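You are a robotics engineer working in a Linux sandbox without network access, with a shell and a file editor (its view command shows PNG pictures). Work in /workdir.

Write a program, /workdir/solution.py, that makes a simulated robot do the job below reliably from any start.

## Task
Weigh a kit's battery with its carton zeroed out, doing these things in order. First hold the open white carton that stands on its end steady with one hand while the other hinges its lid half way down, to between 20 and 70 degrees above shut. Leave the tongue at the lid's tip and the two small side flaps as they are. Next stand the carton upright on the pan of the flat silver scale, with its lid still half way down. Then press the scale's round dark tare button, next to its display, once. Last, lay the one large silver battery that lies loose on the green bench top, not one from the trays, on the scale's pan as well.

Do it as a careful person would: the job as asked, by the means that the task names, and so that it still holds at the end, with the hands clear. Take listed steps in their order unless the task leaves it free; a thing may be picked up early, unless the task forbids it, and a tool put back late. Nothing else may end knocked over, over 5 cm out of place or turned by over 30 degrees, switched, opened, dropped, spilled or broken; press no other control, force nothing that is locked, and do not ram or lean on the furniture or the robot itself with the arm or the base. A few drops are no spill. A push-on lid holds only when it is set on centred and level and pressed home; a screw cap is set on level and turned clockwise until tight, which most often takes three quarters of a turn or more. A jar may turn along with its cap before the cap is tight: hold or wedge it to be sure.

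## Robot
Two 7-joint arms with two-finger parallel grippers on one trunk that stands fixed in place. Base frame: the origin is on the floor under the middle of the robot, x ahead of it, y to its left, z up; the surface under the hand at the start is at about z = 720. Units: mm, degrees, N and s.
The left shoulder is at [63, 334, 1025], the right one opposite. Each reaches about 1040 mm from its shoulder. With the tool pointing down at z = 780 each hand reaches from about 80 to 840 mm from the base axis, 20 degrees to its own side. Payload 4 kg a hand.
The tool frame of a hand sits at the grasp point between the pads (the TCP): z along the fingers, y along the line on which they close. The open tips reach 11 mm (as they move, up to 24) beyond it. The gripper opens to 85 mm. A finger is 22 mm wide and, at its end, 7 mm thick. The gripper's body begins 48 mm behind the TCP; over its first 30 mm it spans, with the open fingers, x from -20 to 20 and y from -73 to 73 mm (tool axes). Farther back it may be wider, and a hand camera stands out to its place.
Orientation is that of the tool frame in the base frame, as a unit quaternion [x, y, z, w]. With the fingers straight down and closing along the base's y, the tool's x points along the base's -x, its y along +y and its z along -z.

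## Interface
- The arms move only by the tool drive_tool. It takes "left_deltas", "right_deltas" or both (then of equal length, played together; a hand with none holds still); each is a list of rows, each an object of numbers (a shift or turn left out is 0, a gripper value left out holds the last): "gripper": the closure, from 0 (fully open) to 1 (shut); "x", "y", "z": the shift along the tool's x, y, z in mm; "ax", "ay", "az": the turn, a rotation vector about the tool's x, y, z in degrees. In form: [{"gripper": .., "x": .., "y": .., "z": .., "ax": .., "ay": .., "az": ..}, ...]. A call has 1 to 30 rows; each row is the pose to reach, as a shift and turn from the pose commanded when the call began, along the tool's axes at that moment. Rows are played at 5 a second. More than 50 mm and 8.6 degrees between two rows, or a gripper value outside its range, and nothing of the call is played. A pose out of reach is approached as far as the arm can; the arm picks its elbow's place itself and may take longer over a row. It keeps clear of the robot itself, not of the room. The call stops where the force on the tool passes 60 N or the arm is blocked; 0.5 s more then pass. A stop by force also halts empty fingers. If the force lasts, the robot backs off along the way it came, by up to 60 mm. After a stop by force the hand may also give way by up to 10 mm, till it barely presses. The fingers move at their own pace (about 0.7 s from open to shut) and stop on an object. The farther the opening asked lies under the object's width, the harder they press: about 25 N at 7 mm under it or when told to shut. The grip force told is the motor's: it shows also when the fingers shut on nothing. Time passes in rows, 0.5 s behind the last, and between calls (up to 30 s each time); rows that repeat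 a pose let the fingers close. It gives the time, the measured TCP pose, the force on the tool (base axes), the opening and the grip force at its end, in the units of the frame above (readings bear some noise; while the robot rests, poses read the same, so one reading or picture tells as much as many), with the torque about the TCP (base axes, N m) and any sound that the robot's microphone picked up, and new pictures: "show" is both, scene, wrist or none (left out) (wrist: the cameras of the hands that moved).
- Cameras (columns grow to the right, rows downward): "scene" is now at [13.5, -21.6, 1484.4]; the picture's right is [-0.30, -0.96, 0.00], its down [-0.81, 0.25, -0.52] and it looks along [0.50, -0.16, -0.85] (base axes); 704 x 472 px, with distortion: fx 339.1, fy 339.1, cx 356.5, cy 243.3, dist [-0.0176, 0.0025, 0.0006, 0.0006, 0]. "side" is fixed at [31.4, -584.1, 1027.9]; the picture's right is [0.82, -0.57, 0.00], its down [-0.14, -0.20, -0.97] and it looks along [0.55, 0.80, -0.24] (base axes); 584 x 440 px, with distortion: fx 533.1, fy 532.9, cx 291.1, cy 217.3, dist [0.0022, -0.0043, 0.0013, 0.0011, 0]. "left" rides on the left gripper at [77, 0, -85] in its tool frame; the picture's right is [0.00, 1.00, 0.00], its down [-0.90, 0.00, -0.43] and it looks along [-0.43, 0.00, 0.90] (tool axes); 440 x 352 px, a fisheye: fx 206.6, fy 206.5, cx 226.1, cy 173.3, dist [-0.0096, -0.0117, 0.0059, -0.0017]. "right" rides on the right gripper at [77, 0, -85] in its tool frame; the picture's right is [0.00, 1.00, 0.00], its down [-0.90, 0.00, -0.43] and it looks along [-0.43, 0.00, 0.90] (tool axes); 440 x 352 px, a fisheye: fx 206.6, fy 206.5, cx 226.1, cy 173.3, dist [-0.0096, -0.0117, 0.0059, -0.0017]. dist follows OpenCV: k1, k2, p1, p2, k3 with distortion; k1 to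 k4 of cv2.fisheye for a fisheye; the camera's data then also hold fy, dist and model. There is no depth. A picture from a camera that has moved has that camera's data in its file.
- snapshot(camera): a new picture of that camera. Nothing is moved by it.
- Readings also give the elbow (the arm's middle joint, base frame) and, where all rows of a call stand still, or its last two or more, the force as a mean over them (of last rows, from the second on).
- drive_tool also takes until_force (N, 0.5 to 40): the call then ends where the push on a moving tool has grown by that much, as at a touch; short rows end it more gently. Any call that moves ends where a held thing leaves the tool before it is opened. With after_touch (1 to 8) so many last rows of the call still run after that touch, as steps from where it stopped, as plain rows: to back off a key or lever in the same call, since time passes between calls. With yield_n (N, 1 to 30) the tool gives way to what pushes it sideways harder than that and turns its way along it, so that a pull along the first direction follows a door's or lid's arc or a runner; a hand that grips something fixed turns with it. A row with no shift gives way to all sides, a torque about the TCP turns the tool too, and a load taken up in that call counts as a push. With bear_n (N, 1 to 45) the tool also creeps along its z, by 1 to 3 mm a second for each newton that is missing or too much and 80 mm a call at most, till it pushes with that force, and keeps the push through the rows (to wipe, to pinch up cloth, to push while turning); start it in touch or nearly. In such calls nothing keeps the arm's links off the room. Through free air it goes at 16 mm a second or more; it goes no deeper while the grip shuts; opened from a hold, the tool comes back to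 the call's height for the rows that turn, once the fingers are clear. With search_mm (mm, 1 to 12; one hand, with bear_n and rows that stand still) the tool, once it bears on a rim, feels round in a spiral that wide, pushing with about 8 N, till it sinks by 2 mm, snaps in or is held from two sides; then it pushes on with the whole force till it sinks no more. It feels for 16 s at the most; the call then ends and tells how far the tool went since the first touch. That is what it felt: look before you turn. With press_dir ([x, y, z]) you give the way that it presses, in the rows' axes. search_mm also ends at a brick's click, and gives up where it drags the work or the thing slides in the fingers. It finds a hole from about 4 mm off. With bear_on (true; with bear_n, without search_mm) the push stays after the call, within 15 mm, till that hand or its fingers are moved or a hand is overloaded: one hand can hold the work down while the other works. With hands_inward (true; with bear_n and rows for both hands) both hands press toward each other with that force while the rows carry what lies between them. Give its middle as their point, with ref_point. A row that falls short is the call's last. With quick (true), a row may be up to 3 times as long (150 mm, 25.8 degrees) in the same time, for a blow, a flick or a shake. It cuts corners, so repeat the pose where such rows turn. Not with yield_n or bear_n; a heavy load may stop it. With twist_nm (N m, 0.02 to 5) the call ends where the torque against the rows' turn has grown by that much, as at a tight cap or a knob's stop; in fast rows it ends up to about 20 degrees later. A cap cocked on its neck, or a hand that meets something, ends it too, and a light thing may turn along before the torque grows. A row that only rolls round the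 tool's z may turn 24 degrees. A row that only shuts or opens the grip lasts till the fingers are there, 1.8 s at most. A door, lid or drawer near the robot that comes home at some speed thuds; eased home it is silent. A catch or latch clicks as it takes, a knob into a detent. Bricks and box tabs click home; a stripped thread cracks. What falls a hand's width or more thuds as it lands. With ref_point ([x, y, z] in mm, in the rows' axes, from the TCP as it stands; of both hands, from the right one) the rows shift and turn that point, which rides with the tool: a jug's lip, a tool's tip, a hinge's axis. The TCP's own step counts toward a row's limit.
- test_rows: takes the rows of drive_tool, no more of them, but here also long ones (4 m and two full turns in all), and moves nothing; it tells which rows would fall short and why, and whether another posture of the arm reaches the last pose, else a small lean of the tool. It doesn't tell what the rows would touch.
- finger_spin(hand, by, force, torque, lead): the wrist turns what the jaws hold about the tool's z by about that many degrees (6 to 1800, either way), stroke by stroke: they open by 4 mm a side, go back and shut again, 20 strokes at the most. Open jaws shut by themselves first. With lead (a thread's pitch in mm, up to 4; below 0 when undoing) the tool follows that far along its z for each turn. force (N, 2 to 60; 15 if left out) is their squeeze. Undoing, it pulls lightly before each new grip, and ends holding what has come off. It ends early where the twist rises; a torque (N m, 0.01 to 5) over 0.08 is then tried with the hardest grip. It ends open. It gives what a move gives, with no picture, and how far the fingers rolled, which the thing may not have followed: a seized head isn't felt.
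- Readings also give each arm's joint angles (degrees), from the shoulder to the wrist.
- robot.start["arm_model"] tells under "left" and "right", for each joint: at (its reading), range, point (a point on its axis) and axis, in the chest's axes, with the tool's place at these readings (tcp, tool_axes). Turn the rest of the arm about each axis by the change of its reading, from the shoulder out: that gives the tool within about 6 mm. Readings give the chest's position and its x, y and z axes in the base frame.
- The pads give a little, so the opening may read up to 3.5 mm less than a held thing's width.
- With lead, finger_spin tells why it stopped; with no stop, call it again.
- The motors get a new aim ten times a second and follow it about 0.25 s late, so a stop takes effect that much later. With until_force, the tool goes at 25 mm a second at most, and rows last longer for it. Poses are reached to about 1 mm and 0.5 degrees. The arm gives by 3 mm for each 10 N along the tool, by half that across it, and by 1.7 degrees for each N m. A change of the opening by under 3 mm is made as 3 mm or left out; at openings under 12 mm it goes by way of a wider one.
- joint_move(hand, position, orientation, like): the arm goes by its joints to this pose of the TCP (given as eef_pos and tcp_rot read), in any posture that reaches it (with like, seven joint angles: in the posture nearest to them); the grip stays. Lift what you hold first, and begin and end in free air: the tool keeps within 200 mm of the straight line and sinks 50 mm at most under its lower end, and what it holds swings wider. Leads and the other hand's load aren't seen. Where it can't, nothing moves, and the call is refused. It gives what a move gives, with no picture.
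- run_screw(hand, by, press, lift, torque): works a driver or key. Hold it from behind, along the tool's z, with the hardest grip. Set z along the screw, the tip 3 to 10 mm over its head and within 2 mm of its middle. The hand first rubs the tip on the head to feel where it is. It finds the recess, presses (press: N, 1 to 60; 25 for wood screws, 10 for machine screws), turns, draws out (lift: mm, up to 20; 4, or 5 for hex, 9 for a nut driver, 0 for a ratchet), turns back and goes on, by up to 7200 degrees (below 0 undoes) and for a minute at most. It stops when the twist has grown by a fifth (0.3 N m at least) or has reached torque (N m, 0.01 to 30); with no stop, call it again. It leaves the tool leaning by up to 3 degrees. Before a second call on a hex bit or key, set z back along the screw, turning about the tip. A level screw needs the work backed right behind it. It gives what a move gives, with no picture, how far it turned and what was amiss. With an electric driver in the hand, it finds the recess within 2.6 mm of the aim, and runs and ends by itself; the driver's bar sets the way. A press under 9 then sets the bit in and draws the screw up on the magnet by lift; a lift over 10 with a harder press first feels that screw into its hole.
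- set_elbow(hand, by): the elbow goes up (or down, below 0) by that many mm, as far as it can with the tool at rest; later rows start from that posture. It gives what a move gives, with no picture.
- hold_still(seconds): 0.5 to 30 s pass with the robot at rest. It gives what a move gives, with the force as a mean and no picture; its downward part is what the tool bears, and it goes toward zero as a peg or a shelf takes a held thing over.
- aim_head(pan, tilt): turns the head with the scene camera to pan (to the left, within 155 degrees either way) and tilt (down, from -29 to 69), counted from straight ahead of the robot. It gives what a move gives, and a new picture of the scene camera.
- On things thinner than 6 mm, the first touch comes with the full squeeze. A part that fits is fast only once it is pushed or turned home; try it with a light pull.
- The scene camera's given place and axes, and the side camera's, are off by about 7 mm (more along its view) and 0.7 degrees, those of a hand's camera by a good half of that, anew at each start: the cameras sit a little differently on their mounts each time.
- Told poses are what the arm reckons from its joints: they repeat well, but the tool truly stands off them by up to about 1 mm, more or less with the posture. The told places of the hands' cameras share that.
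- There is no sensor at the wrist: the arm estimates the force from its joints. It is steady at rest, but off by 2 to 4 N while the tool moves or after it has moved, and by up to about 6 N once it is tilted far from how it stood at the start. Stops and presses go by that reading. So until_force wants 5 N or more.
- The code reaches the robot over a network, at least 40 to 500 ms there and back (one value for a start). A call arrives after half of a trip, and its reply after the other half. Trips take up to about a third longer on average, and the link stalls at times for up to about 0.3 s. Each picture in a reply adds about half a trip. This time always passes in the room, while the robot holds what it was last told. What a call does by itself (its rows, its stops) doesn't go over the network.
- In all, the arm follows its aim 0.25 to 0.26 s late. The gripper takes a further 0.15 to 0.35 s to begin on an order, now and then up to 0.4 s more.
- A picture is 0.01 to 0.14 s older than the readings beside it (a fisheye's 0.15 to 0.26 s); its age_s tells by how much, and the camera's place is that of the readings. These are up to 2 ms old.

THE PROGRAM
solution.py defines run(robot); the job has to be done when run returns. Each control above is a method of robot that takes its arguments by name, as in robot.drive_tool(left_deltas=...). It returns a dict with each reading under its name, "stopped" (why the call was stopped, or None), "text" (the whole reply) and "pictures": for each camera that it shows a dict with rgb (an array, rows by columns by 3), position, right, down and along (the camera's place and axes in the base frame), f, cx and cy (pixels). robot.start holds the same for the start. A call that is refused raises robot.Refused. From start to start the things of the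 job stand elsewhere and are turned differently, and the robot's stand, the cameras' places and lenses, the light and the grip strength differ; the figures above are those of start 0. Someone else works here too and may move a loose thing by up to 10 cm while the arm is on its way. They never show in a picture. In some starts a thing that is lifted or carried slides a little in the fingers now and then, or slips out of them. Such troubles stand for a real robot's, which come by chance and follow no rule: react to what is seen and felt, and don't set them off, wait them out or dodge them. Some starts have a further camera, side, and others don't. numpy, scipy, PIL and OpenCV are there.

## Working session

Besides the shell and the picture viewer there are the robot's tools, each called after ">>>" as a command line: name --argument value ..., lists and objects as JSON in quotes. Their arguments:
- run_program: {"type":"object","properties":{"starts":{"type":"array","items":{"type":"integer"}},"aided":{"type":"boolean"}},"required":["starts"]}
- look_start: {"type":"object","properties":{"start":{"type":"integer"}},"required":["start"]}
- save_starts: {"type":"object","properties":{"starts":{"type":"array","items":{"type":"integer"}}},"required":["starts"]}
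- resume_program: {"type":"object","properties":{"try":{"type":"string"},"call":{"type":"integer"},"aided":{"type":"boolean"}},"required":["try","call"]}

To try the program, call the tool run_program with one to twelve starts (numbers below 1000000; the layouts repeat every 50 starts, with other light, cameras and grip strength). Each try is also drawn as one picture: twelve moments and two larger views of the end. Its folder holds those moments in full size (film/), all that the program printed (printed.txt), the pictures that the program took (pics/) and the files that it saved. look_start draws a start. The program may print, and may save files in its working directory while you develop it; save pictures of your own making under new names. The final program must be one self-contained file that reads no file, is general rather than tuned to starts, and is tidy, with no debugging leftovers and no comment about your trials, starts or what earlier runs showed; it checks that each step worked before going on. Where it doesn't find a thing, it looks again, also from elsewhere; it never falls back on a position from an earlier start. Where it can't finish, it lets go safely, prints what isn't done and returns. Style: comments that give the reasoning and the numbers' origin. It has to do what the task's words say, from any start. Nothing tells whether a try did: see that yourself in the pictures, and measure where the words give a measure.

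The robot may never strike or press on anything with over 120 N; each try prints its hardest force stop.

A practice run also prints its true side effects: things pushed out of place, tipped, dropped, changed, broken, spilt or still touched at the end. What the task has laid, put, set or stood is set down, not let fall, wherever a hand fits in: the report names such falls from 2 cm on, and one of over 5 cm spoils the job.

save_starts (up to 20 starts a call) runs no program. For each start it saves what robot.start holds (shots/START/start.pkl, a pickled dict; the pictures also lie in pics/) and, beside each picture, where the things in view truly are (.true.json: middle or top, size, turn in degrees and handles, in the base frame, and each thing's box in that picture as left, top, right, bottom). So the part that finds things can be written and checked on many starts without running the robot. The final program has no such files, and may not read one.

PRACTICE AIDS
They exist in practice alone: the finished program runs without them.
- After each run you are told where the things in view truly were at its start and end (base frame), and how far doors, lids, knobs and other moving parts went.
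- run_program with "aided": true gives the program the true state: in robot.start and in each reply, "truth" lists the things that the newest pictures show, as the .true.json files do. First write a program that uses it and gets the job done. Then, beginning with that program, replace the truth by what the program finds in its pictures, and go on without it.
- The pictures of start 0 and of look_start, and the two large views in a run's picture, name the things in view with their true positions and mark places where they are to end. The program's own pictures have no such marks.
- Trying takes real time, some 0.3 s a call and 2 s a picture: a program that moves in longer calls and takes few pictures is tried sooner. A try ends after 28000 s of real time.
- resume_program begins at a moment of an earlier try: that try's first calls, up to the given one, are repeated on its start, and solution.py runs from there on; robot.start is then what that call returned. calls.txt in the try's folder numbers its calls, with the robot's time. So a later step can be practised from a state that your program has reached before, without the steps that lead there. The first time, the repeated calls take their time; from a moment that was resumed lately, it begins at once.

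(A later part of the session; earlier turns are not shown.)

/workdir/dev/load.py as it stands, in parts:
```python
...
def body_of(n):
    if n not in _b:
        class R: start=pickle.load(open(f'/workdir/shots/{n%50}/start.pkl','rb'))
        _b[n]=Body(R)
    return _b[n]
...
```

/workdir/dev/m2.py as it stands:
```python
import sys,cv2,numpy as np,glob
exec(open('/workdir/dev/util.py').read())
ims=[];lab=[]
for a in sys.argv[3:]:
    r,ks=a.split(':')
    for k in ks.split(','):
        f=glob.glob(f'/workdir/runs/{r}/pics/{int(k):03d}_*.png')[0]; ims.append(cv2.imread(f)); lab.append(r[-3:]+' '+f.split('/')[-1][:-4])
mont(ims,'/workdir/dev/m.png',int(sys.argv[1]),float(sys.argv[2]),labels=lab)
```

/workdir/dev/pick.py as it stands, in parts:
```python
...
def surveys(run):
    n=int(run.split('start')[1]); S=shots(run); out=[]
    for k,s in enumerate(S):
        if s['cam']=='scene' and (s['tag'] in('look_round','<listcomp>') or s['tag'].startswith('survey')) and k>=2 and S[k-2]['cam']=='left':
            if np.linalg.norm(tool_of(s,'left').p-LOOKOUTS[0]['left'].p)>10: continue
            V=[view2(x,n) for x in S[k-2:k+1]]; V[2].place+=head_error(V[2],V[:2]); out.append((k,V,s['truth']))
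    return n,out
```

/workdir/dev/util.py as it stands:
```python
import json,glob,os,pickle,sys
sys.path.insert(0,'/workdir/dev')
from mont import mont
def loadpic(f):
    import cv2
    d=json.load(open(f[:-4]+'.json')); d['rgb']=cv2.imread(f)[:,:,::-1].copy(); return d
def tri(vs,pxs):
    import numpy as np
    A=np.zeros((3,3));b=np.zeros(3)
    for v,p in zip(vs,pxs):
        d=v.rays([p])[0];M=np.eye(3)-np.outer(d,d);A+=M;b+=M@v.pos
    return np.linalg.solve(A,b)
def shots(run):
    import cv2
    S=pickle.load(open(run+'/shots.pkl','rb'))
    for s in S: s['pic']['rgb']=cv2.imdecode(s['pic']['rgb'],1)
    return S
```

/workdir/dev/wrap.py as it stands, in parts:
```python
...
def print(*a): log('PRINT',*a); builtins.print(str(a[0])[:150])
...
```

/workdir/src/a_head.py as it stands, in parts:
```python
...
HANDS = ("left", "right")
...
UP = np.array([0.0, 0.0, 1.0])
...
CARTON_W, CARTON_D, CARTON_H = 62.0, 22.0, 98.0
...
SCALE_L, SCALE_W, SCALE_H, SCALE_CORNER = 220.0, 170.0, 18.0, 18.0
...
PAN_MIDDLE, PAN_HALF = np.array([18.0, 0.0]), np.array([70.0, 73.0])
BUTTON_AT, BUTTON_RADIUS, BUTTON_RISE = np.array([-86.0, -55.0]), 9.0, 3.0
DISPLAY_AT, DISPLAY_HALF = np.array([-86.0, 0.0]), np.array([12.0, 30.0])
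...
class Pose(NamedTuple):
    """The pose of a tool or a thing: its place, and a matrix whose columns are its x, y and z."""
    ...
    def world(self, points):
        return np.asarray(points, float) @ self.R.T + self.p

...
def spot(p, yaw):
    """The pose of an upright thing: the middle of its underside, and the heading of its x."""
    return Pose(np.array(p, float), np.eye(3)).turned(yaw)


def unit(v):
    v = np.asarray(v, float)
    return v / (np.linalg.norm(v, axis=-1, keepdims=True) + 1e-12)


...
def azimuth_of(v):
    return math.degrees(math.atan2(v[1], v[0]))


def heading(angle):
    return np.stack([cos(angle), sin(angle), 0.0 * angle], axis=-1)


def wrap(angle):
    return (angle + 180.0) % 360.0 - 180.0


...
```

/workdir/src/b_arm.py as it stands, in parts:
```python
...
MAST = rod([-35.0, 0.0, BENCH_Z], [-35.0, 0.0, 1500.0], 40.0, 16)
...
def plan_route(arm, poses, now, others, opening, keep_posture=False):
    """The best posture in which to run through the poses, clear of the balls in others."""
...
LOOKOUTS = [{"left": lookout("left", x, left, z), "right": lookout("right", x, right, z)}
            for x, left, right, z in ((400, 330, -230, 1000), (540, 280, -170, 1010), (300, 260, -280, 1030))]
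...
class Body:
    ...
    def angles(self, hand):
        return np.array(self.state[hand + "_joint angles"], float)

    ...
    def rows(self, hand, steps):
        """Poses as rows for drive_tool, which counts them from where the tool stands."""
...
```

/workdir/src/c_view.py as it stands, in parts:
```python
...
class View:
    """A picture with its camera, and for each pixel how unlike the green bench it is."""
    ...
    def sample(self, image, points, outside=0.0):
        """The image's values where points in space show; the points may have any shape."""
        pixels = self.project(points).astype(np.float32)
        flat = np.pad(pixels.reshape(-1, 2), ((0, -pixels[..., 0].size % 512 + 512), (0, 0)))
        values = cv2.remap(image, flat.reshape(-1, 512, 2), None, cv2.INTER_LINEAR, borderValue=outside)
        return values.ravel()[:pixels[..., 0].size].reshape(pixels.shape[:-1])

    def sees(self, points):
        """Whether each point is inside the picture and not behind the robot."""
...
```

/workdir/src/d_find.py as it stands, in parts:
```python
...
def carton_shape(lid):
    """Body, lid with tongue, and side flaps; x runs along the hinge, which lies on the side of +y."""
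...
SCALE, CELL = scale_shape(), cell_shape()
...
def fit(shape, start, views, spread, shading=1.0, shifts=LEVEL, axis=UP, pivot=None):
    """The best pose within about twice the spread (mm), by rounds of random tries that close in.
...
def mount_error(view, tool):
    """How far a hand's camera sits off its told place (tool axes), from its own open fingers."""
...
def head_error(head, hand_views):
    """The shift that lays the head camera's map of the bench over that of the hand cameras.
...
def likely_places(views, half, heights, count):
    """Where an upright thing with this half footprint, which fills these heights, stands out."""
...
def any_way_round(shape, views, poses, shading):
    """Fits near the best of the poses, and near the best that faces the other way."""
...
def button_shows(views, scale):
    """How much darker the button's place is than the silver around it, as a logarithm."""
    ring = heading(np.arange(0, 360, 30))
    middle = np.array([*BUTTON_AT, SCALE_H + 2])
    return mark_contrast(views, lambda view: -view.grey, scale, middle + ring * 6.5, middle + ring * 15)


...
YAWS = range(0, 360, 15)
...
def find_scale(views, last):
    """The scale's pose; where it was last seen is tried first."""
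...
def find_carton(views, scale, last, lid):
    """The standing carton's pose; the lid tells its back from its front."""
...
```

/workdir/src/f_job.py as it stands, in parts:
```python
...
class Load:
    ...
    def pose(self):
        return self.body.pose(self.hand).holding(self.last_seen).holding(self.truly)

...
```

View /workdir/dev/m.png

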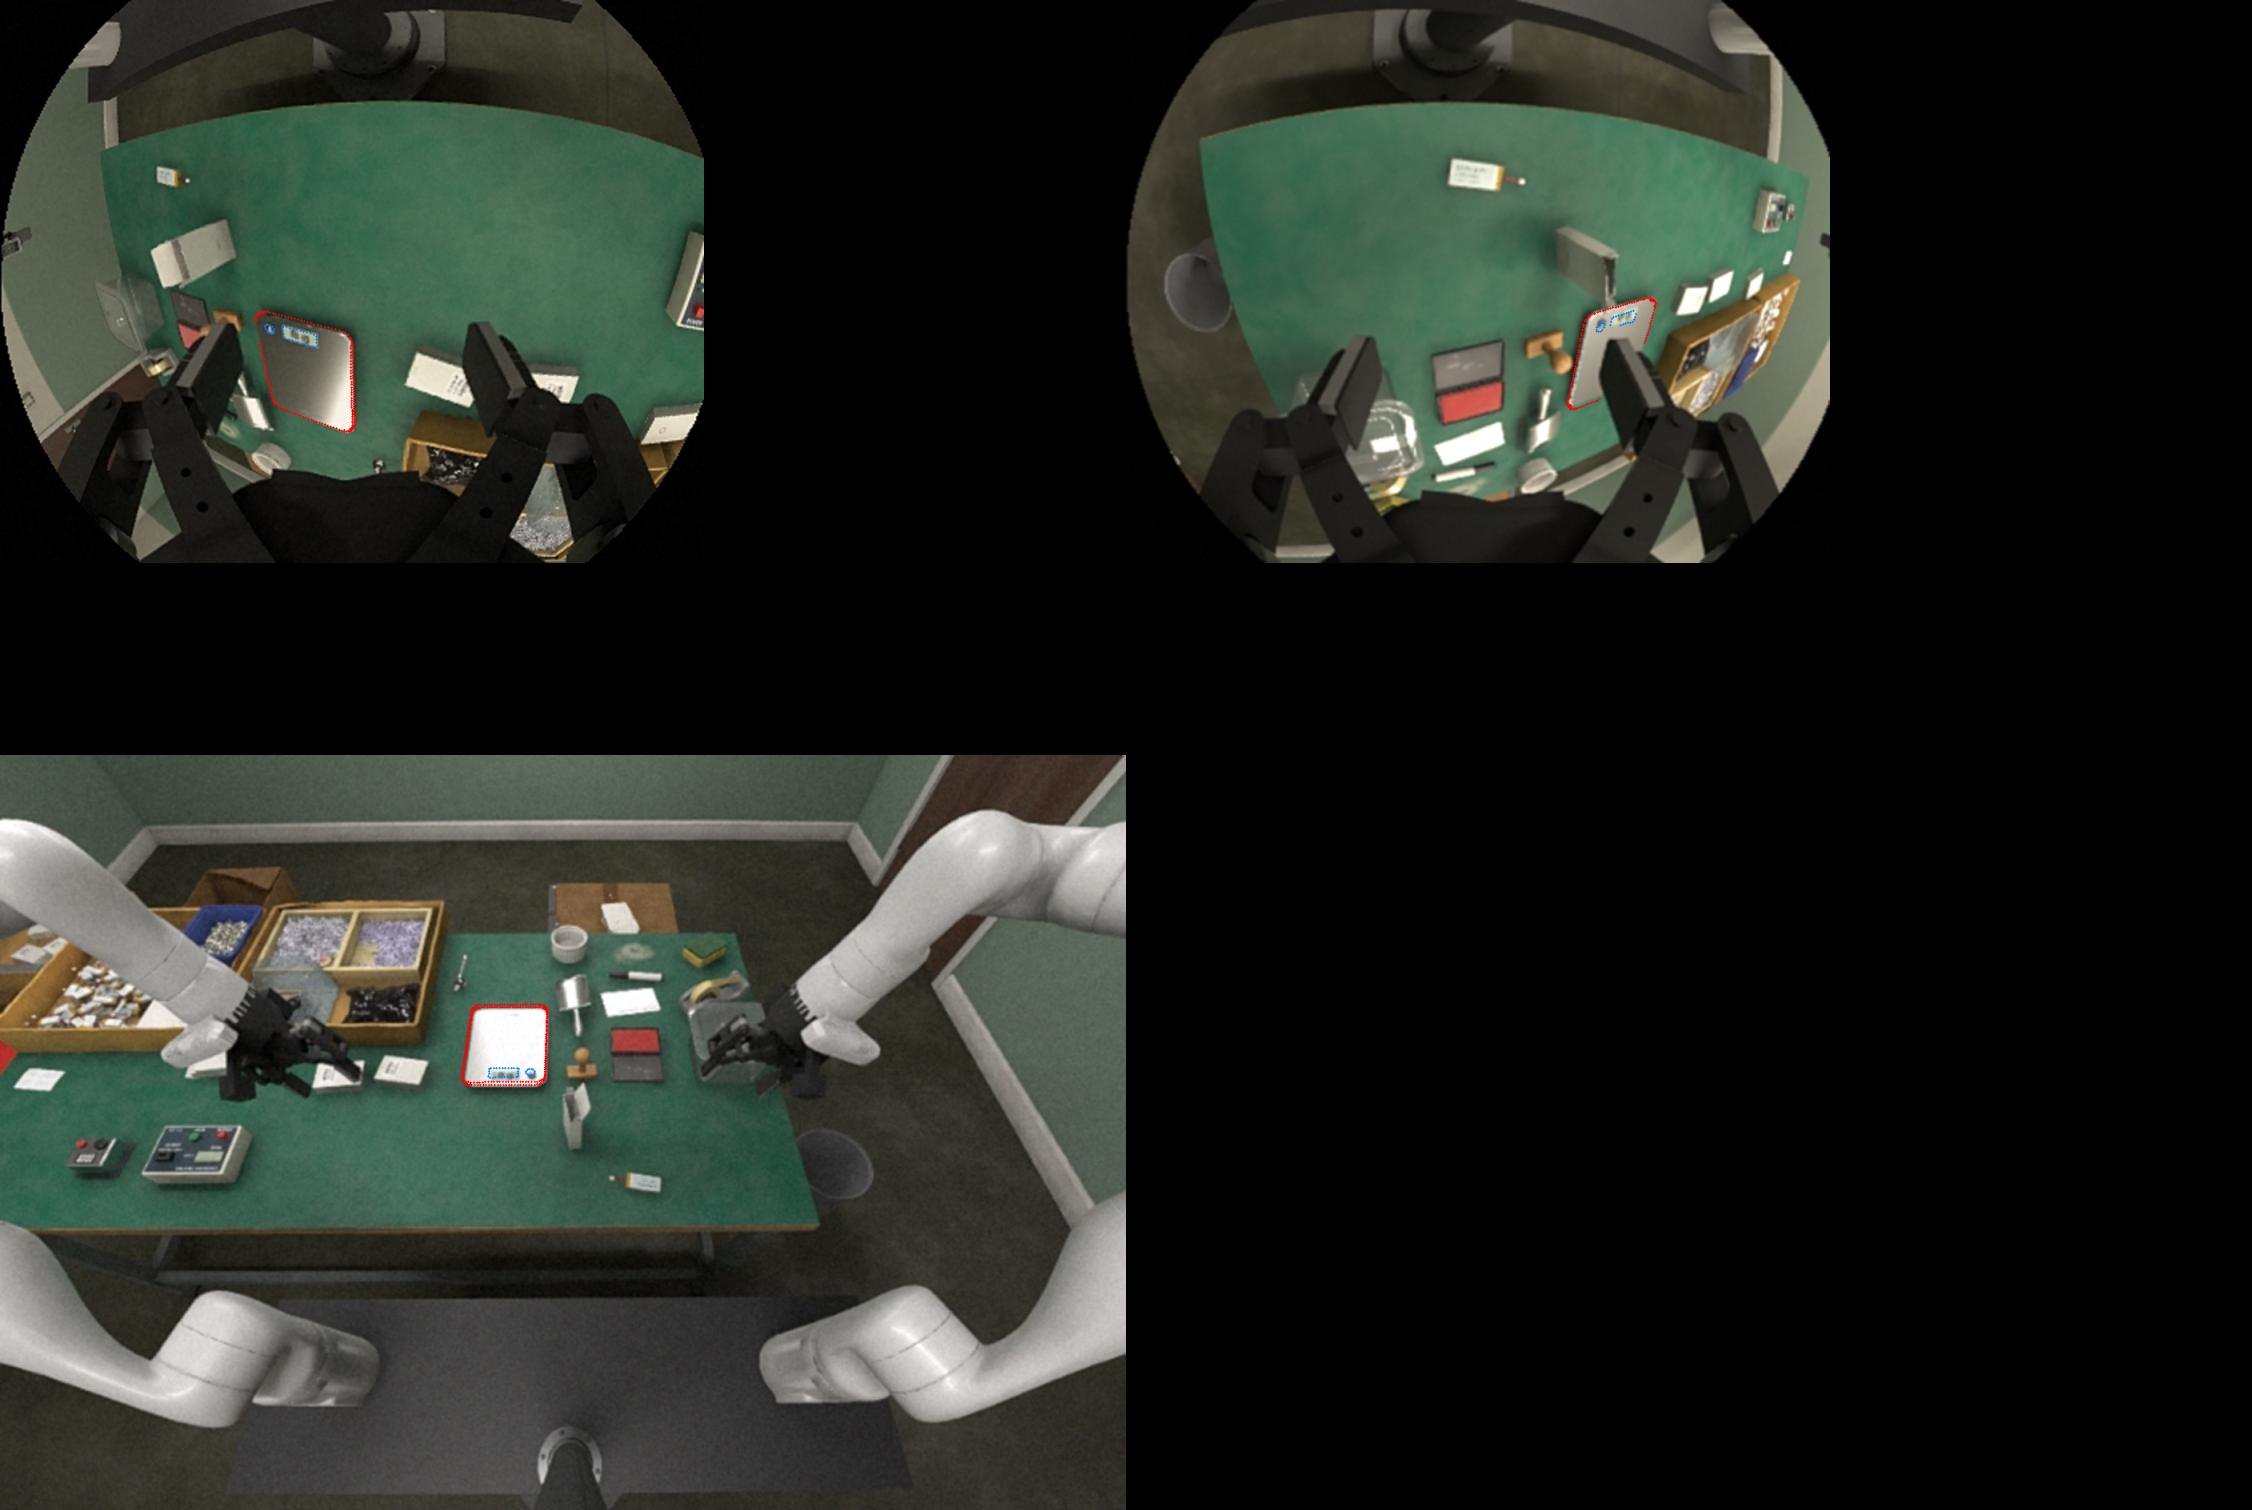

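```bash
cd /workdir; cat > dev/surveys.py <<'EOF'
# all look_round triples of past runs, rebuilt from their pictures
exec(open('/workdir/dev/load.py').read())
CAM_R=np.array([[0,1,0],[-0.9,0,-0.43],[-0.43,0,0.9]]); CAM_R=unit(CAM_R); CAM_P=np.array([77.,0,-85])
def tool_of(p):
    A=np.array([p['right'],p['down'],p['along']]); U,_,W=np.linalg.svd(A.T@CAM_R); R=U@W
    return Pose(np.array(p['position'])-R@CAM_P,R)
def true_scale(n):
    for f in glob.glob(f'/workdir/shots/{n%50}/pics/*.true.json'):
        T=json.load(open(f)); T=T['things'] if isinstance(T,dict) and 'things' in T else T
        for t in T:
            if t['name']=='packing scale pan':
                yaw=t['yaw']+90; return spot(np.array(t['top'])-heading(yaw)*18-UP*18,yaw)
def triples(run):
    F=sorted(glob.glob(run+'/pics/*.png')); out=[]
    for a,b,c in zip(F,F[1:],F[2:]):
        if (a[-8:],b[-9:],c[-9:])==('left.png','right.png','scene.png') and '/000_' not in a:
            pl=tool_of(json.load(open(a[:-4]+'.json'))); pr=tool_of(json.load(open(b[:-4]+'.json')))
            k=[i for i,L in enumerate(LOOKOUTS) if np.linalg.norm(L['left'].p-pl.p)<20 and np.linalg.norm(L['right'].p-pr.p)<20]
            if k: out.append((a,b,c))
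    return out
_mm={}
def views_of(tr,head=True):
    run=tr[0].split('/pics/')[0]; n=int(run.split('start')[1]); b=body_of(n)
    P=[loadpic(f) for f in tr]; balls=[]
    for h,p in zip(HANDS,P):
        po=tool_of(p); r=plan_route(b.arms[h],[po],b.angles(h),MAST,85)
        balls.append(b.arms[h].balls(r.trail[0],po,85))
    balls=np.vstack(balls); V=[View(p,balls) for p in P]
    for h,p,v in zip(HANDS,P,V):
        if (run,h) not in _mm:
            q=loadpic(run+f'/pics/000_{h}.png'); _mm[run,h]=mount_error(View(q,np.zeros((0,4))),tool_of(q))
        v.place+=tool_of(p).R@_mm[run,h]
    if head: V[2].place+=head_error(V[2],V[:2])
    return V
EOF
cat > dev/cand.py <<'EOF'
exec(open('/workdir/dev/surveys.py').read())
part=int(sys.argv[1]); out=[]
runs=sorted(r for r in glob.glob('/workdir/runs/0*_start*') if int(r.split('/')[-1][:3])>=10)
seen={}
for r in runs: seen[int(r.split('start')[1])]=r
for r in sorted(seen.values())[part::2]:
    n=int(r.split('start')[1]); T=true_scale(n)
    trs=triples(r)
    for k,tr in enumerate(trs):
        if k not in (0,1,len(trs)-1): continue
        V=views_of(tr); C=[]
        for place in likely_places(V,(SCALE_L/2,SCALE_W/2),[SCALE_H],3):
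            for f in any_way_round(SCALE,V,[spot(place,yaw) for yaw in YAWS],0.0):
                g=fit(SCALE,f.pose,V,2.0); C.append((g.pose.p,g.pose.yaw,g.score))
        out.append(dict(tr=tr,k=k,n=n,true=(T.p,T.yaw),C=C))
    pickle.dump(out,open(f'/workdir/dev/cand{part}.pkl','wb'))
print(len(out))
EOF
python - <<'EOF'
exec(open('/workdir/dev/surveys.py').read())
print(true_scale(40), [n for n in range(50) if true_scale(n) is None])
print(triples('/workdir/runs/023_start40'))
print(len(set(r.split('start')[1] for r in glob.glob('/workdir/runs/0*_start*') if int(r.split('/')[-1][:3])>=10)))
EOF
export OMP_NUM_THREADS=1 OPENBLAS_NUM_THREADS=1; (time python dev/cand.py 0) > dev/o1.txt 2>&1 & (time python dev/cand.py 1) > dev/o2.txt 2>&1; wait; cat dev/o1.txt dev/o2.txt
```

```text
Pose(p=array([700., 130., 720.]), R=array([[1., 0., 0.],
       [0., 1., 0.],
       [0., 0., 1.]])) []
[('/workdir/runs/023_start40/pics/010_left.png', '/workdir/runs/023_start40/pics/012_right.png', '/workdir/runs/023_start40/pics/013_scene.png'), ('/workdir/runs/023_start40/pics/118_left.png', '/workdir/runs/023_start40/pics/119_right.png', '/workdir/runs/023_start40/pics/120_scene.png'), ('/workdir/runs/023_start40/pics/129_left.png', '/workdir/runs/023_start40/pics/130_right.png', '/workdir/runs/023_start40/pics/131_scene.png'), ('/workdir/runs/023_start40/pics/143_left.png', '/workdir/runs/023_start40/pics/144_right.png', '/workdir/runs/023_start40/pics/145_scene.png'), ('/workdir/runs/023_start40/pics/156_left.png', '/workdir/runs/023_start40/pics/157_right.png', '/workdir/runs/023_start40/pics/158_scene.png')]
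72
Still running in the background as job /tmp/bash_jobs.1000/25a33b6393bf (pid 8966).
```

```bash
cd /workdir; cat dev/o1.txt dev/o2.txt; cat > dev/feat.py <<'EOF'
exec(open('/workdir/dev/surveys.py').read())
part=int(sys.argv[1]); D=pickle.load(open(f'/workdir/dev/cand{part}.pkl','rb')); rows=[]
ring=heading(np.arange(0,360,30)); mid=np.array([*BUTTON_AT,SCALE_H+2])
sh=np.array([(x,y,0) for x in range(-6,7,2) for y in range(-6,7,2)])
pan=np.array([(x,y,SCALE_H) for x in np.arange(-60,96,4.) for y in np.arange(-70,71,4.)]).reshape(39,36,3)
for d in D:
    V=views_of(d['tr']); T=spot(*d['true'])
    for p,yaw,score in d['C']:
        S=spot(p,yaw); near=np.linalg.norm(S.p-T.p)<25
        kind='true' if near and abs(wrap(yaw-T.yaw))<10 else 'flip' if near and abs(wrap(yaw-T.yaw))>170 else 'false'
        f=dict(n=d['n'],k=d['k'],kind=kind,score=score,old=button_shows(V,S),p=p.round(),yaw=round(yaw),tr=d['tr'])
        b1=[];b2=[];rough=[];yel=[];dark=[]
        for v in V:
            if v.sees(S.world(mid+ring*6.5)).all():
                a=v.sample(v.grey,S.world(mid+sh[:,None]+ring*6.5)).mean(1); r=v.sample(v.grey,S.world(mid+sh[:,None]+ring*15))
                b1.append((np.median(r,1)-a).max()); b2.append((np.sort(r,1)[:,1]-a).max())
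            else: b1.append(np.nan); b2.append(np.nan)
            W=S.world(pan); ok=v.sees(W)
            if ok.mean()>0.4:
                g=v.sample(v.grey,W); dd=np.abs(cv2.GaussianBlur(g,(0,0),0.7)-cv2.GaussianBlur(g,(0,0),2.5))
                rough.append(np.median(dd[ok])); yel.append(np.percentile(np.abs(v.sample(v.yellow,W))[ok],60)); dark.append(np.median(g[ok])-np.median(v.grey[v.thing<0.1]))
            else: rough.append(np.nan); yel.append(np.nan); dark.append(np.nan)
        f.update(b1=b1,b2=b2,rough=rough,yel=yel,dark=dark); rows.append(f)
pickle.dump(rows,open(f'/workdir/dev/feat{part}.pkl','wb'))
EOF
export OMP_NUM_THREADS=1 OPENBLAS_NUM_THREADS=1; python dev/feat.py 0 & python dev/feat.py 1; wait
cat > dev/feat_show.py <<'EOF'
import pickle,numpy as np,warnings
warnings.simplefilter('ignore'); np.set_printoptions(precision=3,suppress=True,linewidth=200)
R=sum((pickle.load(open(f'/workdir/dev/feat{i}.pkl','rb')) for i in (0,1)),[])
F={'score':lambda r:r['score'],'old':lambda r:r['old'],'b1max':lambda r:np.nanmax(r['b1']),'b2max':lambda r:np.nanmax(r['b2']),'b2mean':lambda r:np.nanmean(r['b2']),'roughmin':lambda r:np.nanmin(r['rough']),'roughmean':lambda r:np.nanmean(r['rough']),'roughmax':lambda r:np.nanmax(r['rough']),'yelmean':lambda r:np.nanmean(r['yel']),'darkmax':lambda r:np.nanmax(r['dark'])}
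for name,f in F.items():
    for kind in ('true','flip','false'):
        x=np.array([f(r) for r in R if r['kind']==kind and (kind!='false' or r['score']>0.28)],float)
        print(f'{name:10s}{kind:6s}',len(x),np.isnan(x).sum(),np.nanpercentile(x,[0,1,5,50,95,99,100]))
print(len({r['tr'] for r in R}),len({r['tr'] for r in R if r['kind']=='true'}))
EOF
python dev/feat_show.py
```

```text
108

real	13m9.574s
user	12m43.261s
sys	0m13.281s
108

real	13m26.784s
user	12m59.774s
sys	0m13.775s
score     true   217 0 [0.468 0.603 0.673 0.772 0.842 0.862 0.866]
score     flip   216 0 [0.595 0.627 0.67  0.766 0.82  0.843 0.844]
score     false  457 0 [0.281 0.282 0.288 0.406 0.653 0.668 0.676]
old       true   217 0 [0.028 0.164 0.306 0.505 0.681 0.75  0.781]
old       flip   216 0 [-0.103 -0.059 -0.04   0.     0.08   0.182  0.498]
old       false  457 0 [-0.219 -0.069 -0.016  0.004  0.197  0.36   0.483]
b1max     true   217 0 [0.14  0.385 0.436 0.556 0.735 0.779 0.791]
b1max     flip   216 0 [0.    0.001 0.005 0.035 0.27  0.397 0.723]
b1max     false  457 51 [-0.014 -0.003  0.005  0.048  0.337  0.502  0.735]
b2max     true   217 0 [-0.028  0.211  0.292  0.518  0.713  0.744  0.756]
b2max     flip   216 0 [-0.231 -0.144 -0.089 -0.011  0.012  0.133  0.183]
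b2max     false  457 51 [-0.482 -0.375 -0.121 -0.006  0.046  0.111  0.309]
b2mean    true   217 0 [-0.06  -0.025  0.088  0.258  0.33   0.377  0.458]
b2mean    flip   216 0 [-0.293 -0.258 -0.194 -0.081 -0.002  0.044  0.066]
b2mean    false  457 51 [-0.482 -0.396 -0.215 -0.025  0.008  0.064  0.146]
roughmin  true   217 0 [0.    0.001 0.001 0.007 0.021 0.027 0.034]
roughmin  flip   216 0 [0.001 0.001 0.002 0.008 0.025 0.029 0.037]
roughmin  false  457 2 [0.001 0.001 0.002 0.01  0.043 0.051 0.058]
roughmean true   217 0 [0.003 0.003 0.004 0.014 0.054 0.061 0.088]
roughmean flip   216 0 [0.003 0.004 0.005 0.016 0.05  0.057 0.072]
roughmean false  457 2 [0.003 0.004 0.008 0.015 0.086 0.092 0.097]
roughmax  true   217 0 [0.003 0.004 0.007 0.021 0.113 0.136 0.15 ]
roughmax  flip   216 0 [0.005 0.007 0.008 0.025 0.102 0.135 0.148]
roughmax  false  457 2 [0.003 0.004 0.009 0.024 0.123 0.144 0.159]
yelmean   true   217 0 [0.019 0.026 0.038 0.071 0.111 0.129 0.135]
yelmean   flip   216 0 [0.018 0.024 0.039 0.074 0.112 0.128 0.132]
yelmean   false  457 2 [0.008 0.011 0.027 0.136 0.557 0.674 0.745]
darkmax   true   217 0 [0.68  0.696 0.794 1.01  1.14  1.162 1.168]
darkmax   flip   216 0 [0.698 0.714 0.799 0.96  1.119 1.142 1.145]
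darkmax   false  457 2 [-0.669 -0.648 -0.546  0.019  0.246  0.497  1.01 ]
216 216
```

```bash
cd /workdir; cat > dev/t11.py <<'EOF'
import pickle,numpy as np,warnings
warnings.simplefilter('ignore'); np.set_printoptions(precision=2,suppress=True,linewidth=200)
R=sum((pickle.load(open(f'/workdir/dev/feat{i}.pkl','rb')) for i in (0,1)),[])
def show(r): print(r['kind'],r['n'],r['k'],r['tr'][0].split('runs/')[1],r['p'],r['yaw'],'sc %.2f old %.2f'%(r['score'],r['old']),'b1',np.array(r['b1']),'b2',np.array(r['b2']),'dark',np.array(r['dark']),'yel',np.array(r['yel']))
for r in R:
    if r['kind']=='true' and (np.nanmax(r['b2'])<0.27 or r['score']<0.62): show(r)
print()
for r in R:
    if r['kind']=='flip' and np.nanmax(r['b2'])>0.06: show(r)
print()
for r in R:
    if r['kind']=='false' and r['score']>0.28 and (np.nanmax(r['b2'])>0.08 or np.nanmax(r['dark'])>0.45): show(r)
for k in ('true','false'):
    for j in range(3):
        for key in ('dark','yel'):
            x=np.array([r[key][j] for r in R if r['kind']==k and r['score']>0.28]); print(k,j,key,np.isnan(x).sum(),np.nanpercentile(x,[0,1,5,50,95,99,100]))
EOF
python dev/t11.py
```

```text
true 30 0 022_start30/pics/009_left.png [703. 130. 720.] 1 sc 0.77 old 0.31 b1 [0.05  nan 0.47] b2 [-0.04   nan  0.04] dark [0.25  nan 1.11] yel [0.12  nan 0.03]
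true 40 1 023_start40/pics/118_left.png [706. 127. 720.] 1 sc 0.74 old 0.17 b1 [0.22  nan 0.38] b2 [-0.01   nan  0.21] dark [0.14  nan 1.1 ] yel [0.17  nan 0.  ]
true 40 4 023_start40/pics/156_left.png [704. 127. 720.] 1 sc 0.74 old 0.19 b1 [0.14  nan 0.4 ] b2 [-0.01   nan  0.25] dark [1.08  nan 1.14] yel [0.09  nan 0.  ]
true 44 3 023_start44/pics/176_left.png [660. 185. 720.] 1 sc 0.60 old 0.50 b1 [0.21 0.33 0.69] b2 [-0.01  0.28  0.68] dark [0.34 0.41 0.79] yel [0.08 0.16 0.08]
true 23 0 017_start23/pics/009_left.png [598. 181. 720.] 0 sc 0.76 old 0.68 b1 [-0.05  0.28  0.68] b2 [-0.07  0.21  0.2 ] dark [0.37 0.39 1.05] yel [0.12 0.1  0.02]
true 9 0 018_start9/pics/009_left.png [654. 182. 720.] -1 sc 0.73 old 0.27 b1 [0.01 0.3  0.53] b2 [-0.09  0.26  0.22] dark [0.53  nan 1.11] yel [0.09  nan 0.09]
true 110 1 019_start110/pics/105_left.png [655. 127. 720.] 0 sc 0.58 old 0.45 b1 [-0.    0.32  0.6 ] b2 [-0.05  0.27  0.58] dark [-0.1    nan  1.04] yel [0.17  nan 0.03]
true 119 4 021_start119/pics/205_left.png [722. 227. 720.] -2 sc 0.47 old 0.03 b1 [ 0.06 -0.    0.14] b2 [-0.09 -0.03 -0.06] dark [0.58  nan 0.68] yel [0.05  nan 0.01]
true 37 0 022_start37/pics/009_left.png [656. 176. 720.] 0 sc 0.73 old 0.21 b1 [-0.02  0.3   0.6 ] b2 [-0.11  0.25  0.18] dark [0.47  nan 1.11] yel [0.11  nan 0.02]
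true 39 0 022_start39/pics/009_left.png [651. 179. 720.] 0 sc 0.80 old 0.20 b1 [0.01 0.29 0.25] b2 [-0.06  0.22 -0.12] dark [0.5  0.41 1.09] yel [0.11 0.07 0.03]

flip 102 1 019_start102/pics/118_left.png [653. 181. 720.] -180 sc 0.73 old 0.17 b1 [0.36  nan 0.01] b2 [ 0.07   nan -0.12] dark [-0.19  0.42  0.88] yel [0.09 0.1  0.13]
flip 36 1 022_start36/pics/117_left.png [653. 181. 720.] -179 sc 0.73 old 0.06 b1 [0.2   nan 0.08] b2 [0.12  nan 0.01] dark [-0.2   0.43  1.03] yel [0.06 0.03 0.06]
flip 7 1 010_start7/pics/101_left.png [603. 180. 720.] 180 sc 0.75 old 0.17 b1 [0.3  0.01 0.12] b2 [ 0.16 -0.01 -0.  ] dark [-0.03  0.44  0.94] yel [0.07 0.07 0.05]
flip 23 6 017_start23/pics/273_left.png [596. 180. 720.] -180 sc 0.70 old 0.50 b1 [0.61 0.03 0.03] b2 [ 0.18 -0.11 -0.04] dark [-0.03  0.37  0.83] yel [0.12 0.11 0.02]
flip 107 1 019_start107/pics/102_left.png [601. 179. 720.] -180 sc 0.71 old 0.37 b1 [0.38 0.04 0.15] b2 [ 0.14 -0.09 -0.07] dark [-0.04  0.35  0.91] yel [0.05 0.08 0.05]
flip 117 1 021_start117/pics/108_left.png [652. 180. 720.] -180 sc 0.67 old 0.18 b1 [0.72  nan 0.12] b2 [ 0.12   nan -0.  ] dark [-0.14  0.45  0.98] yel [0.1  0.11 0.07]

false 3 4 014_start3/pics/197_left.png [104. 577. 720.] 92 sc 0.66 old 0.00 b1 [ nan 0.01 0.64] b2 [ nan 0.   0.11] dark [  nan -0.48   nan] yel [ nan 0.21  nan]
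false 19 7 016_start19/pics/287_left.png [865.   2. 720.] -69 sc 0.30 old 0.15 b1 [0.15 0.22 0.26] b2 [ 0.01 -0.2   0.11] dark [-0.71  0.11  0.14] yel [0.05 0.13 0.1 ]
false 113 1 019_start113/pics/103_left.png [ 591. -103.  720.] 90 sc 0.30 old 0.14 b1 [0.04 0.31 0.09] b2 [-0.03  0.11 -0.06] dark [-0.07 -0.01 -0.  ] yel [0.53 0.13 0.2 ]
false 40 1 023_start40/pics/118_left.png [ 699. -100.  720.] -95 sc 0.31 old 0.12 b1 [ nan 0.26 0.05] b2 [  nan  0.09 -0.  ] dark [  nan -1.12  0.02] yel [ nan 0.17 0.23]
false 48 1 023_start48/pics/103_left.png [104. 554. 720.] 94 sc 0.56 old 0.42 b1 [ nan 0.01 0.74] b2 [  nan -0.02  0.31] dark [  nan -0.47   nan] yel [ nan 0.22  nan]
false 5 1 010_start5/pics/131_left.png [643. -98. 720.] 87 sc 0.29 old 0.12 b1 [0.04 0.16 0.15] b2 [-0.02  0.11  0.03] dark [-0.14 -0.24  0.06] yel [0.5  0.13 0.19]
false 5 3 010_start5/pics/206_left.png [642. -99. 720.] 89 sc 0.29 old 0.12 b1 [0.02 0.19 0.15] b2 [-0.02  0.17  0.05] dark [-0.13 -0.28  0.05] yel [0.5  0.13 0.19]
false 105 0 019_start105/pics/010_left.png [818. -97. 720.] -71 sc 0.31 old 0.14 b1 [ nan 0.18 0.22] b2 [ nan 0.08 0.05] dark [ nan 0.17 0.23] yel [ nan 0.1  0.09]
false 107 0 019_start107/pics/010_left.png [567. 180. 720.] 179 sc 0.34 old 0.01 b1 [0.   0.01 0.01] b2 [-0.   -0.04 -0.04] dark [0.25 0.44 0.92] yel [0.05 0.07 0.05]
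false 107 0 019_start107/pics/010_left.png [569. 180. 720.] -1 sc 0.36 old 0.17 b1 [0.16 0.2  0.33] b2 [ 0.02 -0.14  0.02] dark [0.32 0.41 1.  ] yel [0.05 0.07 0.05]
false 119 4 021_start119/pics/205_left.png [778. 232. 720.] -176 sc 0.32 old 0.04 b1 [0.01  nan 0.06] b2 [-0.01   nan -0.1 ] dark [0.5   nan 0.62] yel [0.05  nan 0.03]
false 35 0 022_start35/pics/009_left.png [556. 131. 720.] 179 sc 0.35 old 0.01 b1 [0.   0.01 0.  ] b2 [-0.22 -0.03 -0.01] dark [-0.07  0.6   1.01] yel [0.09 0.1  0.  ]
false 35 0 022_start35/pics/009_left.png [555. 131. 720.] 0 sc 0.31 old 0.11 b1 [0.19 0.15 0.37] b2 [-0.07 -0.06  0.02] dark [-0.    0.63  1.01] yel [0.08 0.1  0.  ]
false 47 3 023_start47/pics/185_left.png [100. 556. 720.] 94 sc 0.49 old 0.46 b1 [ nan 0.03 0.66] b2 [ nan 0.01 0.21] dark [ nan -0.6  nan] yel [ nan 0.25  nan]
true 0 dark 0 [-1.15 -1.03 -0.57  0.04  0.55  0.91  1.08]
true 0 yel 0 [0.   0.02 0.04 0.1  0.16 0.17 0.18]
true 1 dark 48 [-0.05 -0.02  0.33  0.51  0.65  0.77  0.93]
true 1 yel 48 [0.01 0.01 0.01 0.07 0.15 0.18 0.18]
true 2 dark 0 [0.68 0.7  0.79 1.01 1.14 1.16 1.17]
true 2 yel 0 [0.   0.   0.   0.04 0.1  0.13 0.13]
false 0 dark 156 [-1.27 -1.06 -0.67  0.03  0.14  0.25  0.5 ]
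false 0 yel 156 [0.   0.   0.01 0.05 0.57 0.66 0.82]
false 1 dark 70 [-1.14 -1.12 -0.61 -0.46  0.24  0.39  0.63]
false 1 yel 70 [0.01 0.02 0.04 0.2  0.79 0.83 0.85]
false 2 dark 126 [-0.87 -0.57 -0.51 -0.4   0.14  0.83  1.01]
false 2 yel 126 [0.   0.01 0.02 0.12 0.58 0.65 0.69]
```

```bash
cd /workdir; cat > dev/t12.py <<'EOF'
exec(open('/workdir/dev/surveys.py').read())
trs=triples('/workdir/runs/023_start40'); shape=carton_shape(45)
last=spot([789,411,720],91); ims=[]
for tr in trs[1:]:
    V=views_of(tr); s=find_scale(V,last); print(tr[0][-12:],'scale',s.p,round(s.yaw))
    for sc in (s,spot([704,127,720],0)):
        c=find_carton(V,sc,spot([728,265,720],-148),45); print('   carton',c and (c.p,round(c.yaw)))
    for place in likely_places(V,(CARTON_W/2,CARTON_D/2),[15,40,65,90],6):
        print('      ',place,[(f.pose.p.round(),round(f.pose.yaw),round(f.score,2)) for f in any_way_round(shape,V,[spot(place,y) for y in YAWS],0.0)])
    g=fit(shape,spot([728,265,720],-148),V,3.0,0.0); print('   true',g.pose.p,g.pose.yaw,g.score)
for f in ('136_left','150_left','163_right'):
    t=tool_of(loadpic('/workdir/runs/023_start40/pics/'+f+'.png')); print(f,t.p,azimuth_of(t.R[:,2]),'aimed at',t.p+heading(azimuth_of(t.R[:,2]))*65)
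EOF
python dev/t12.py
python - <<'EOF'
import pickle,numpy as np,warnings
warnings.simplefilter('ignore'); np.set_printoptions(precision=2,suppress=True,linewidth=200)
R=sum((pickle.load(open(f'/workdir/dev/feat{i}.pkl','rb')) for i in (0,1)),[])
by={}
for r in R:
    if r['kind']!='false': by.setdefault(r['tr'],{})[r['kind']]=r
for name,f in {'old':lambda r:r['old'],'b1':lambda r:np.nanmax(r['b1']),'b2':lambda r:np.nanmax(r['b2']),'b12':lambda r:np.nanmax(np.add(r['b1'],r['b2']))/2,'b2mean':lambda r:np.nanmean(r['b2'])}.items():
    print(name,np.sort([f(d['true'])-f(d['flip']) for d in by.values() if len(d)==2])[:10], np.sort([f(d['true']) for d in by.values()])[:6])
EOF
```

```text
118_left.png scale [781.1 443.2 720. ] 88
   carton None
   carton None
       [ 364. -148.  720.] [(array([ 372., -139.,  720.]), -102, 0.04), (array([ 372., -139.,  720.]), 78, -0.02)]
       [620. -32. 720.] [(array([633., -24., 720.]), -131, 0.13), (array([634., -24., 720.]), 49, 0.14)]
       [564. 332. 720.] [(array([578., 340., 720.]), -99, 0.04), (array([554., 357., 720.]), 81, 0.02)]
       [872. 236. 720.] [(array([913., 261., 720.]), -150, 0.05), (array([880., 258., 720.]), -16, -0.06)]
       [288. 360. 720.] [(array([284., 354., 720.]), -89, 0.12), (array([284., 354., 720.]), 91, 0.11)]
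       [284. 492. 720.] [(array([283., 449., 720.]), -92, 0.11), (array([284., 449., 720.]), 89, 0.1)]
   true [732.4 261.5 720. ] -145.787390427204 0.3785580158516082
129_left.png scale [790.9 429.4 720. ] 88
   carton (array([608. , 330.7, 720. ]), -99)
   carton (array([608. , 330.7, 720. ]), -99)
       [ 384. -140.  720.] [(array([ 377., -139.,  720.]), -104, 0.06), (array([ 378., -139.,  720.]), 77, 0.03)]
       [604. 312. 720.] [(array([608., 331., 720.]), -99, 0.29), (array([606., 331., 720.]), 84, 0.23)]
       [620. -36. 720.] [(array([627., -33., 720.]), -85, 0.16), (array([627., -33., 720.]), 95, 0.13)]
       [600. 428. 720.] [(array([600., 455., 720.]), -81, 0.23), (array([599., 455., 720.]), 99, 0.09)]
       [ 620. -188.  720.] [(array([ 620., -174.,  720.]), -90, 0.14), (array([ 620., -173.,  720.]), 90, 0.13)]
       [600. 480. 720.] [(array([600., 455., 720.]), -81, 0.23), (array([599., 456., 720.]), 98, 0.09)]
   true [729.8 262.2 720. ] -149.03248951997722 0.3862006972105522
143_left.png scale [789.7 426.7 720. ] 88
   carton (array([607.5, 330.8, 720. ]), -99)
   carton (array([607.5, 330.8, 720. ]), -99)
       [ 384. -140.  720.] [(array([ 377., -139.,  720.]), -104, 0.07), (array([ 377., -139.,  720.]), 76, 0.04)]
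       [604. 312. 720.] [(array([607., 331., 720.]), -99, 0.28), (array([606., 331., 720.]), 84, 0.23)]
       [600. 428. 720.] [(array([600., 455., 720.]), -81, 0.23), (array([599., 456., 720.]), 98, 0.09)]
       [620. -36. 720.] [(array([627., -33., 720.]), -85, 0.16), (array([627., -33., 720.]), 95, 0.13)]
       [ 616. -188.  720.] [(array([ 620., -173.,  720.]), 90, 0.12), (array([ 620., -173.,  720.]), -90, 0.13)]
       [600. 476. 720.] [(array([600., 455., 720.]), -81, 0.23), (array([599., 456., 720.]), 98, 0.09)]
   true [729.3 262.1 720. ] -148.88557931690602 0.388345087708483
156_left.png scale [777.6 428.6 720. ] 90
   carton (array([733.3, 263.1, 720. ]), -144)
   carton (array([733.3, 263.1, 720. ]), -144)
       [620. -36. 720.] [(array([620., -37., 720.]), -80, 0.15), (array([621., -40., 720.]), 97, 0.13)]
       [716. 252. 720.] [(array([729., 263., 720.]), 35, 0.54), (array([733., 263., 720.]), -144, 0.54)]
       [740. 264. 720.] [(array([733., 263., 720.]), -144, 0.54), (array([729., 263., 720.]), 35, 0.54)]
       [ 356. -144.  720.] [(array([ 370., -137.,  720.]), -96, -0.0), (array([ 370., -138.,  720.]), 84, -0.07)]
       [456. 268. 720.] [(array([486., 281., 720.]), -157, -0.13), (array([482., 285., 720.]), 40, -0.23)]
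       [272. 552. 720.] [(array([262., 524., 720.]), 106, 0.14), (array([264., 525., 720.]), -80, 0.19)]
   true [732.9 263.1 720. ] -144.55952564597322 0.5449556531188134
136_left [597.3 267.1 974. ] 79.94994547429135 aimed at [608.6 331.1 974. ]
150_left [598.2 266.9 973.9] 80.88616947641286 aimed at [608.5 331.1 973.9]
163_right [ 604.8 -115.1  974.9] -3.801772848474872 aimed at [ 669.7 -119.5  974.9]
old [-0.04  0.08  0.09  0.15  0.18  0.19  0.19  0.19  0.2   0.21] [0.03 0.15 0.16 0.16 0.17 0.19]
b1 [-0.13  0.05  0.09  0.14  0.17  0.18  0.18  0.25  0.26  0.28] [0.14 0.29 0.38 0.39 0.4  0.42]
b2 [0.03 0.05 0.21 0.22 0.23 0.25 0.25 0.28 0.3  0.3 ] [-0.03  0.04  0.21  0.21  0.22  0.25]
b12 [0.02 0.15 0.25 0.25 0.27 0.29 0.29 0.3  0.31 0.32] [0.04 0.25 0.26 0.3  0.3  0.32]
b2mean [0.02 0.03 0.04 0.06 0.07 0.07 0.08 0.13 0.14 0.15] [-0.06 -0.04 -0.03 -0.    0.    0.01]
```

```bash
cd /workdir; cp -r src dev/src_021; cat > dev/t13.py <<'EOF'
exec(open('/workdir/dev/surveys.py').read())
part=int(sys.argv[1]); D=pickle.load(open(f'/workdir/dev/cand{part}.pkl','rb')); rows=[]
ring=heading(np.arange(0,360,30)); mid=np.array([*BUTTON_AT,SCALE_H+2])
sh=np.array([(x,y,0) for x in range(-6,7,2) for y in range(-6,7,2)])
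pan=np.array([(*(PAN_MIDDLE+PAN_HALF*(i,j)),SCALE_H) for i in np.linspace(-.9,.9,10) for j in np.linspace(-.9,.9,10)])
disp=np.array([(*(DISPLAY_AT+(x,y)),SCALE_H) for x in (-6,0,6) for y in range(-24,25,4)])
for d in D:
    V=views_of(d['tr']); T=spot(*d['true'])
    for p,yaw,score in d['C']:
        if score<0.28: continue
        S=spot(p,yaw); near=np.linalg.norm(S.p-T.p)<25
        kind='true' if near and abs(wrap(yaw-T.yaw))<10 else 'flip' if near and abs(wrap(yaw-T.yaw))>170 else 'over' if np.linalg.norm(S.p-T.p)<120 else 'false'
        q=[0];br=[0];gr=[0]
        for v in V:
            if v.sees(S.world(mid+ring*6.5)).all():
                a=v.sample(v.grey,S.world(mid+sh[:,None]+ring*6.5)).mean(1); r=v.sample(v.grey,S.world(mid+sh[:,None]+ring*15))
                q.append((np.percentile(r,25,axis=1)-a).max())
            W=S.world(pan); W=W[v.sees(W)]
            if len(W)>30: br.append(np.median(v.sample(v.grey,W))-np.median(v.grey[v.thing==0]))
        rows.append(dict(kind=kind,tr=d['tr'],q=max(q),br=max(br),brs=br,score=score,p=p))
pickle.dump(rows,open(f'/workdir/dev/feat{part}.pkl','wb'))
EOF
export OMP_NUM_THREADS=1 OPENBLAS_NUM_THREADS=1; python dev/t13.py 0 & python dev/t13.py 1; wait
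python - <<'EOF'
import pickle,numpy as np
np.set_printoptions(precision=2,suppress=True,linewidth=200)
R=sum((pickle.load(open(f'/workdir/dev/feat{i}.pkl','rb')) for i in (0,1)),[])
for key in ('q','br'):
    for k in ('true','flip','over','false'):
        x=np.sort([r[key] for r in R if r['kind']==k]); print(key,k,len(x),x[:6],np.median(x).round(2),x[-6:])
by={}
for r in R:
    if r['kind'] in('true','flip'): by.setdefault(r['tr'],{})[r['kind']]=r
print(np.sort([d['true']['q']-d['flip']['q'] for d in by.values() if len(d)==2])[:10])
print([(r['kind'],round(r['q'],2),round(r['br'],2),round(r['score'],2)) for r in R if r['kind'] in('over','false') and r['q']>0.12 and r['br']>0.2])
EOF
python dev/m2.py 3 1.0 021_start119:205,206,207 || ls runs/021_start119/pics | tail -12
```

```text
q true 217 [0.03 0.25 0.27 0.31 0.31 0.32] 0.53 [0.75 0.75 0.75 0.76 0.77 0.77]
q flip 216 [0. 0. 0. 0. 0. 0.] 0.0 [0.2  0.23 0.27 0.27 0.42 0.53]
q over 5 [0.   0.   0.   0.21 0.22] 0.0 [0.   0.   0.   0.21 0.22]
q false 452 [0. 0. 0. 0. 0. 0.] 0.0 [0.21 0.22 0.3  0.35 0.39 0.46]
br true 217 [0.67 0.68 0.69 0.69 0.71 0.76] 1.02 [1.15 1.16 1.16 1.17 1.17 1.17]
br flip 216 [0.7  0.71 0.71 0.73 0.79 0.79] 0.96 [1.14 1.14 1.14 1.14 1.14 1.15]
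br over 5 [0.64 0.93 1.01 1.01 1.01] 1.01 [0.64 0.93 1.01 1.01 1.01]
br false 452 [0. 0. 0. 0. 0. 0.] 0.02 [0.28 0.28 0.29 0.3  0.34 0.51]
[0.   0.05 0.25 0.27 0.27 0.27 0.28 0.31 0.31 0.32]
[('false', np.float32(0.13), np.float32(0.3), 0.34), ('false', np.float32(0.14), np.float32(0.51), 0.28), ('false', np.float32(0.14), np.float32(0.22), 0.31), ('over', np.float32(0.21), np.float32(1.01), 0.36), ('over', np.float32(0.22), np.float32(1.01), 0.31)]
```

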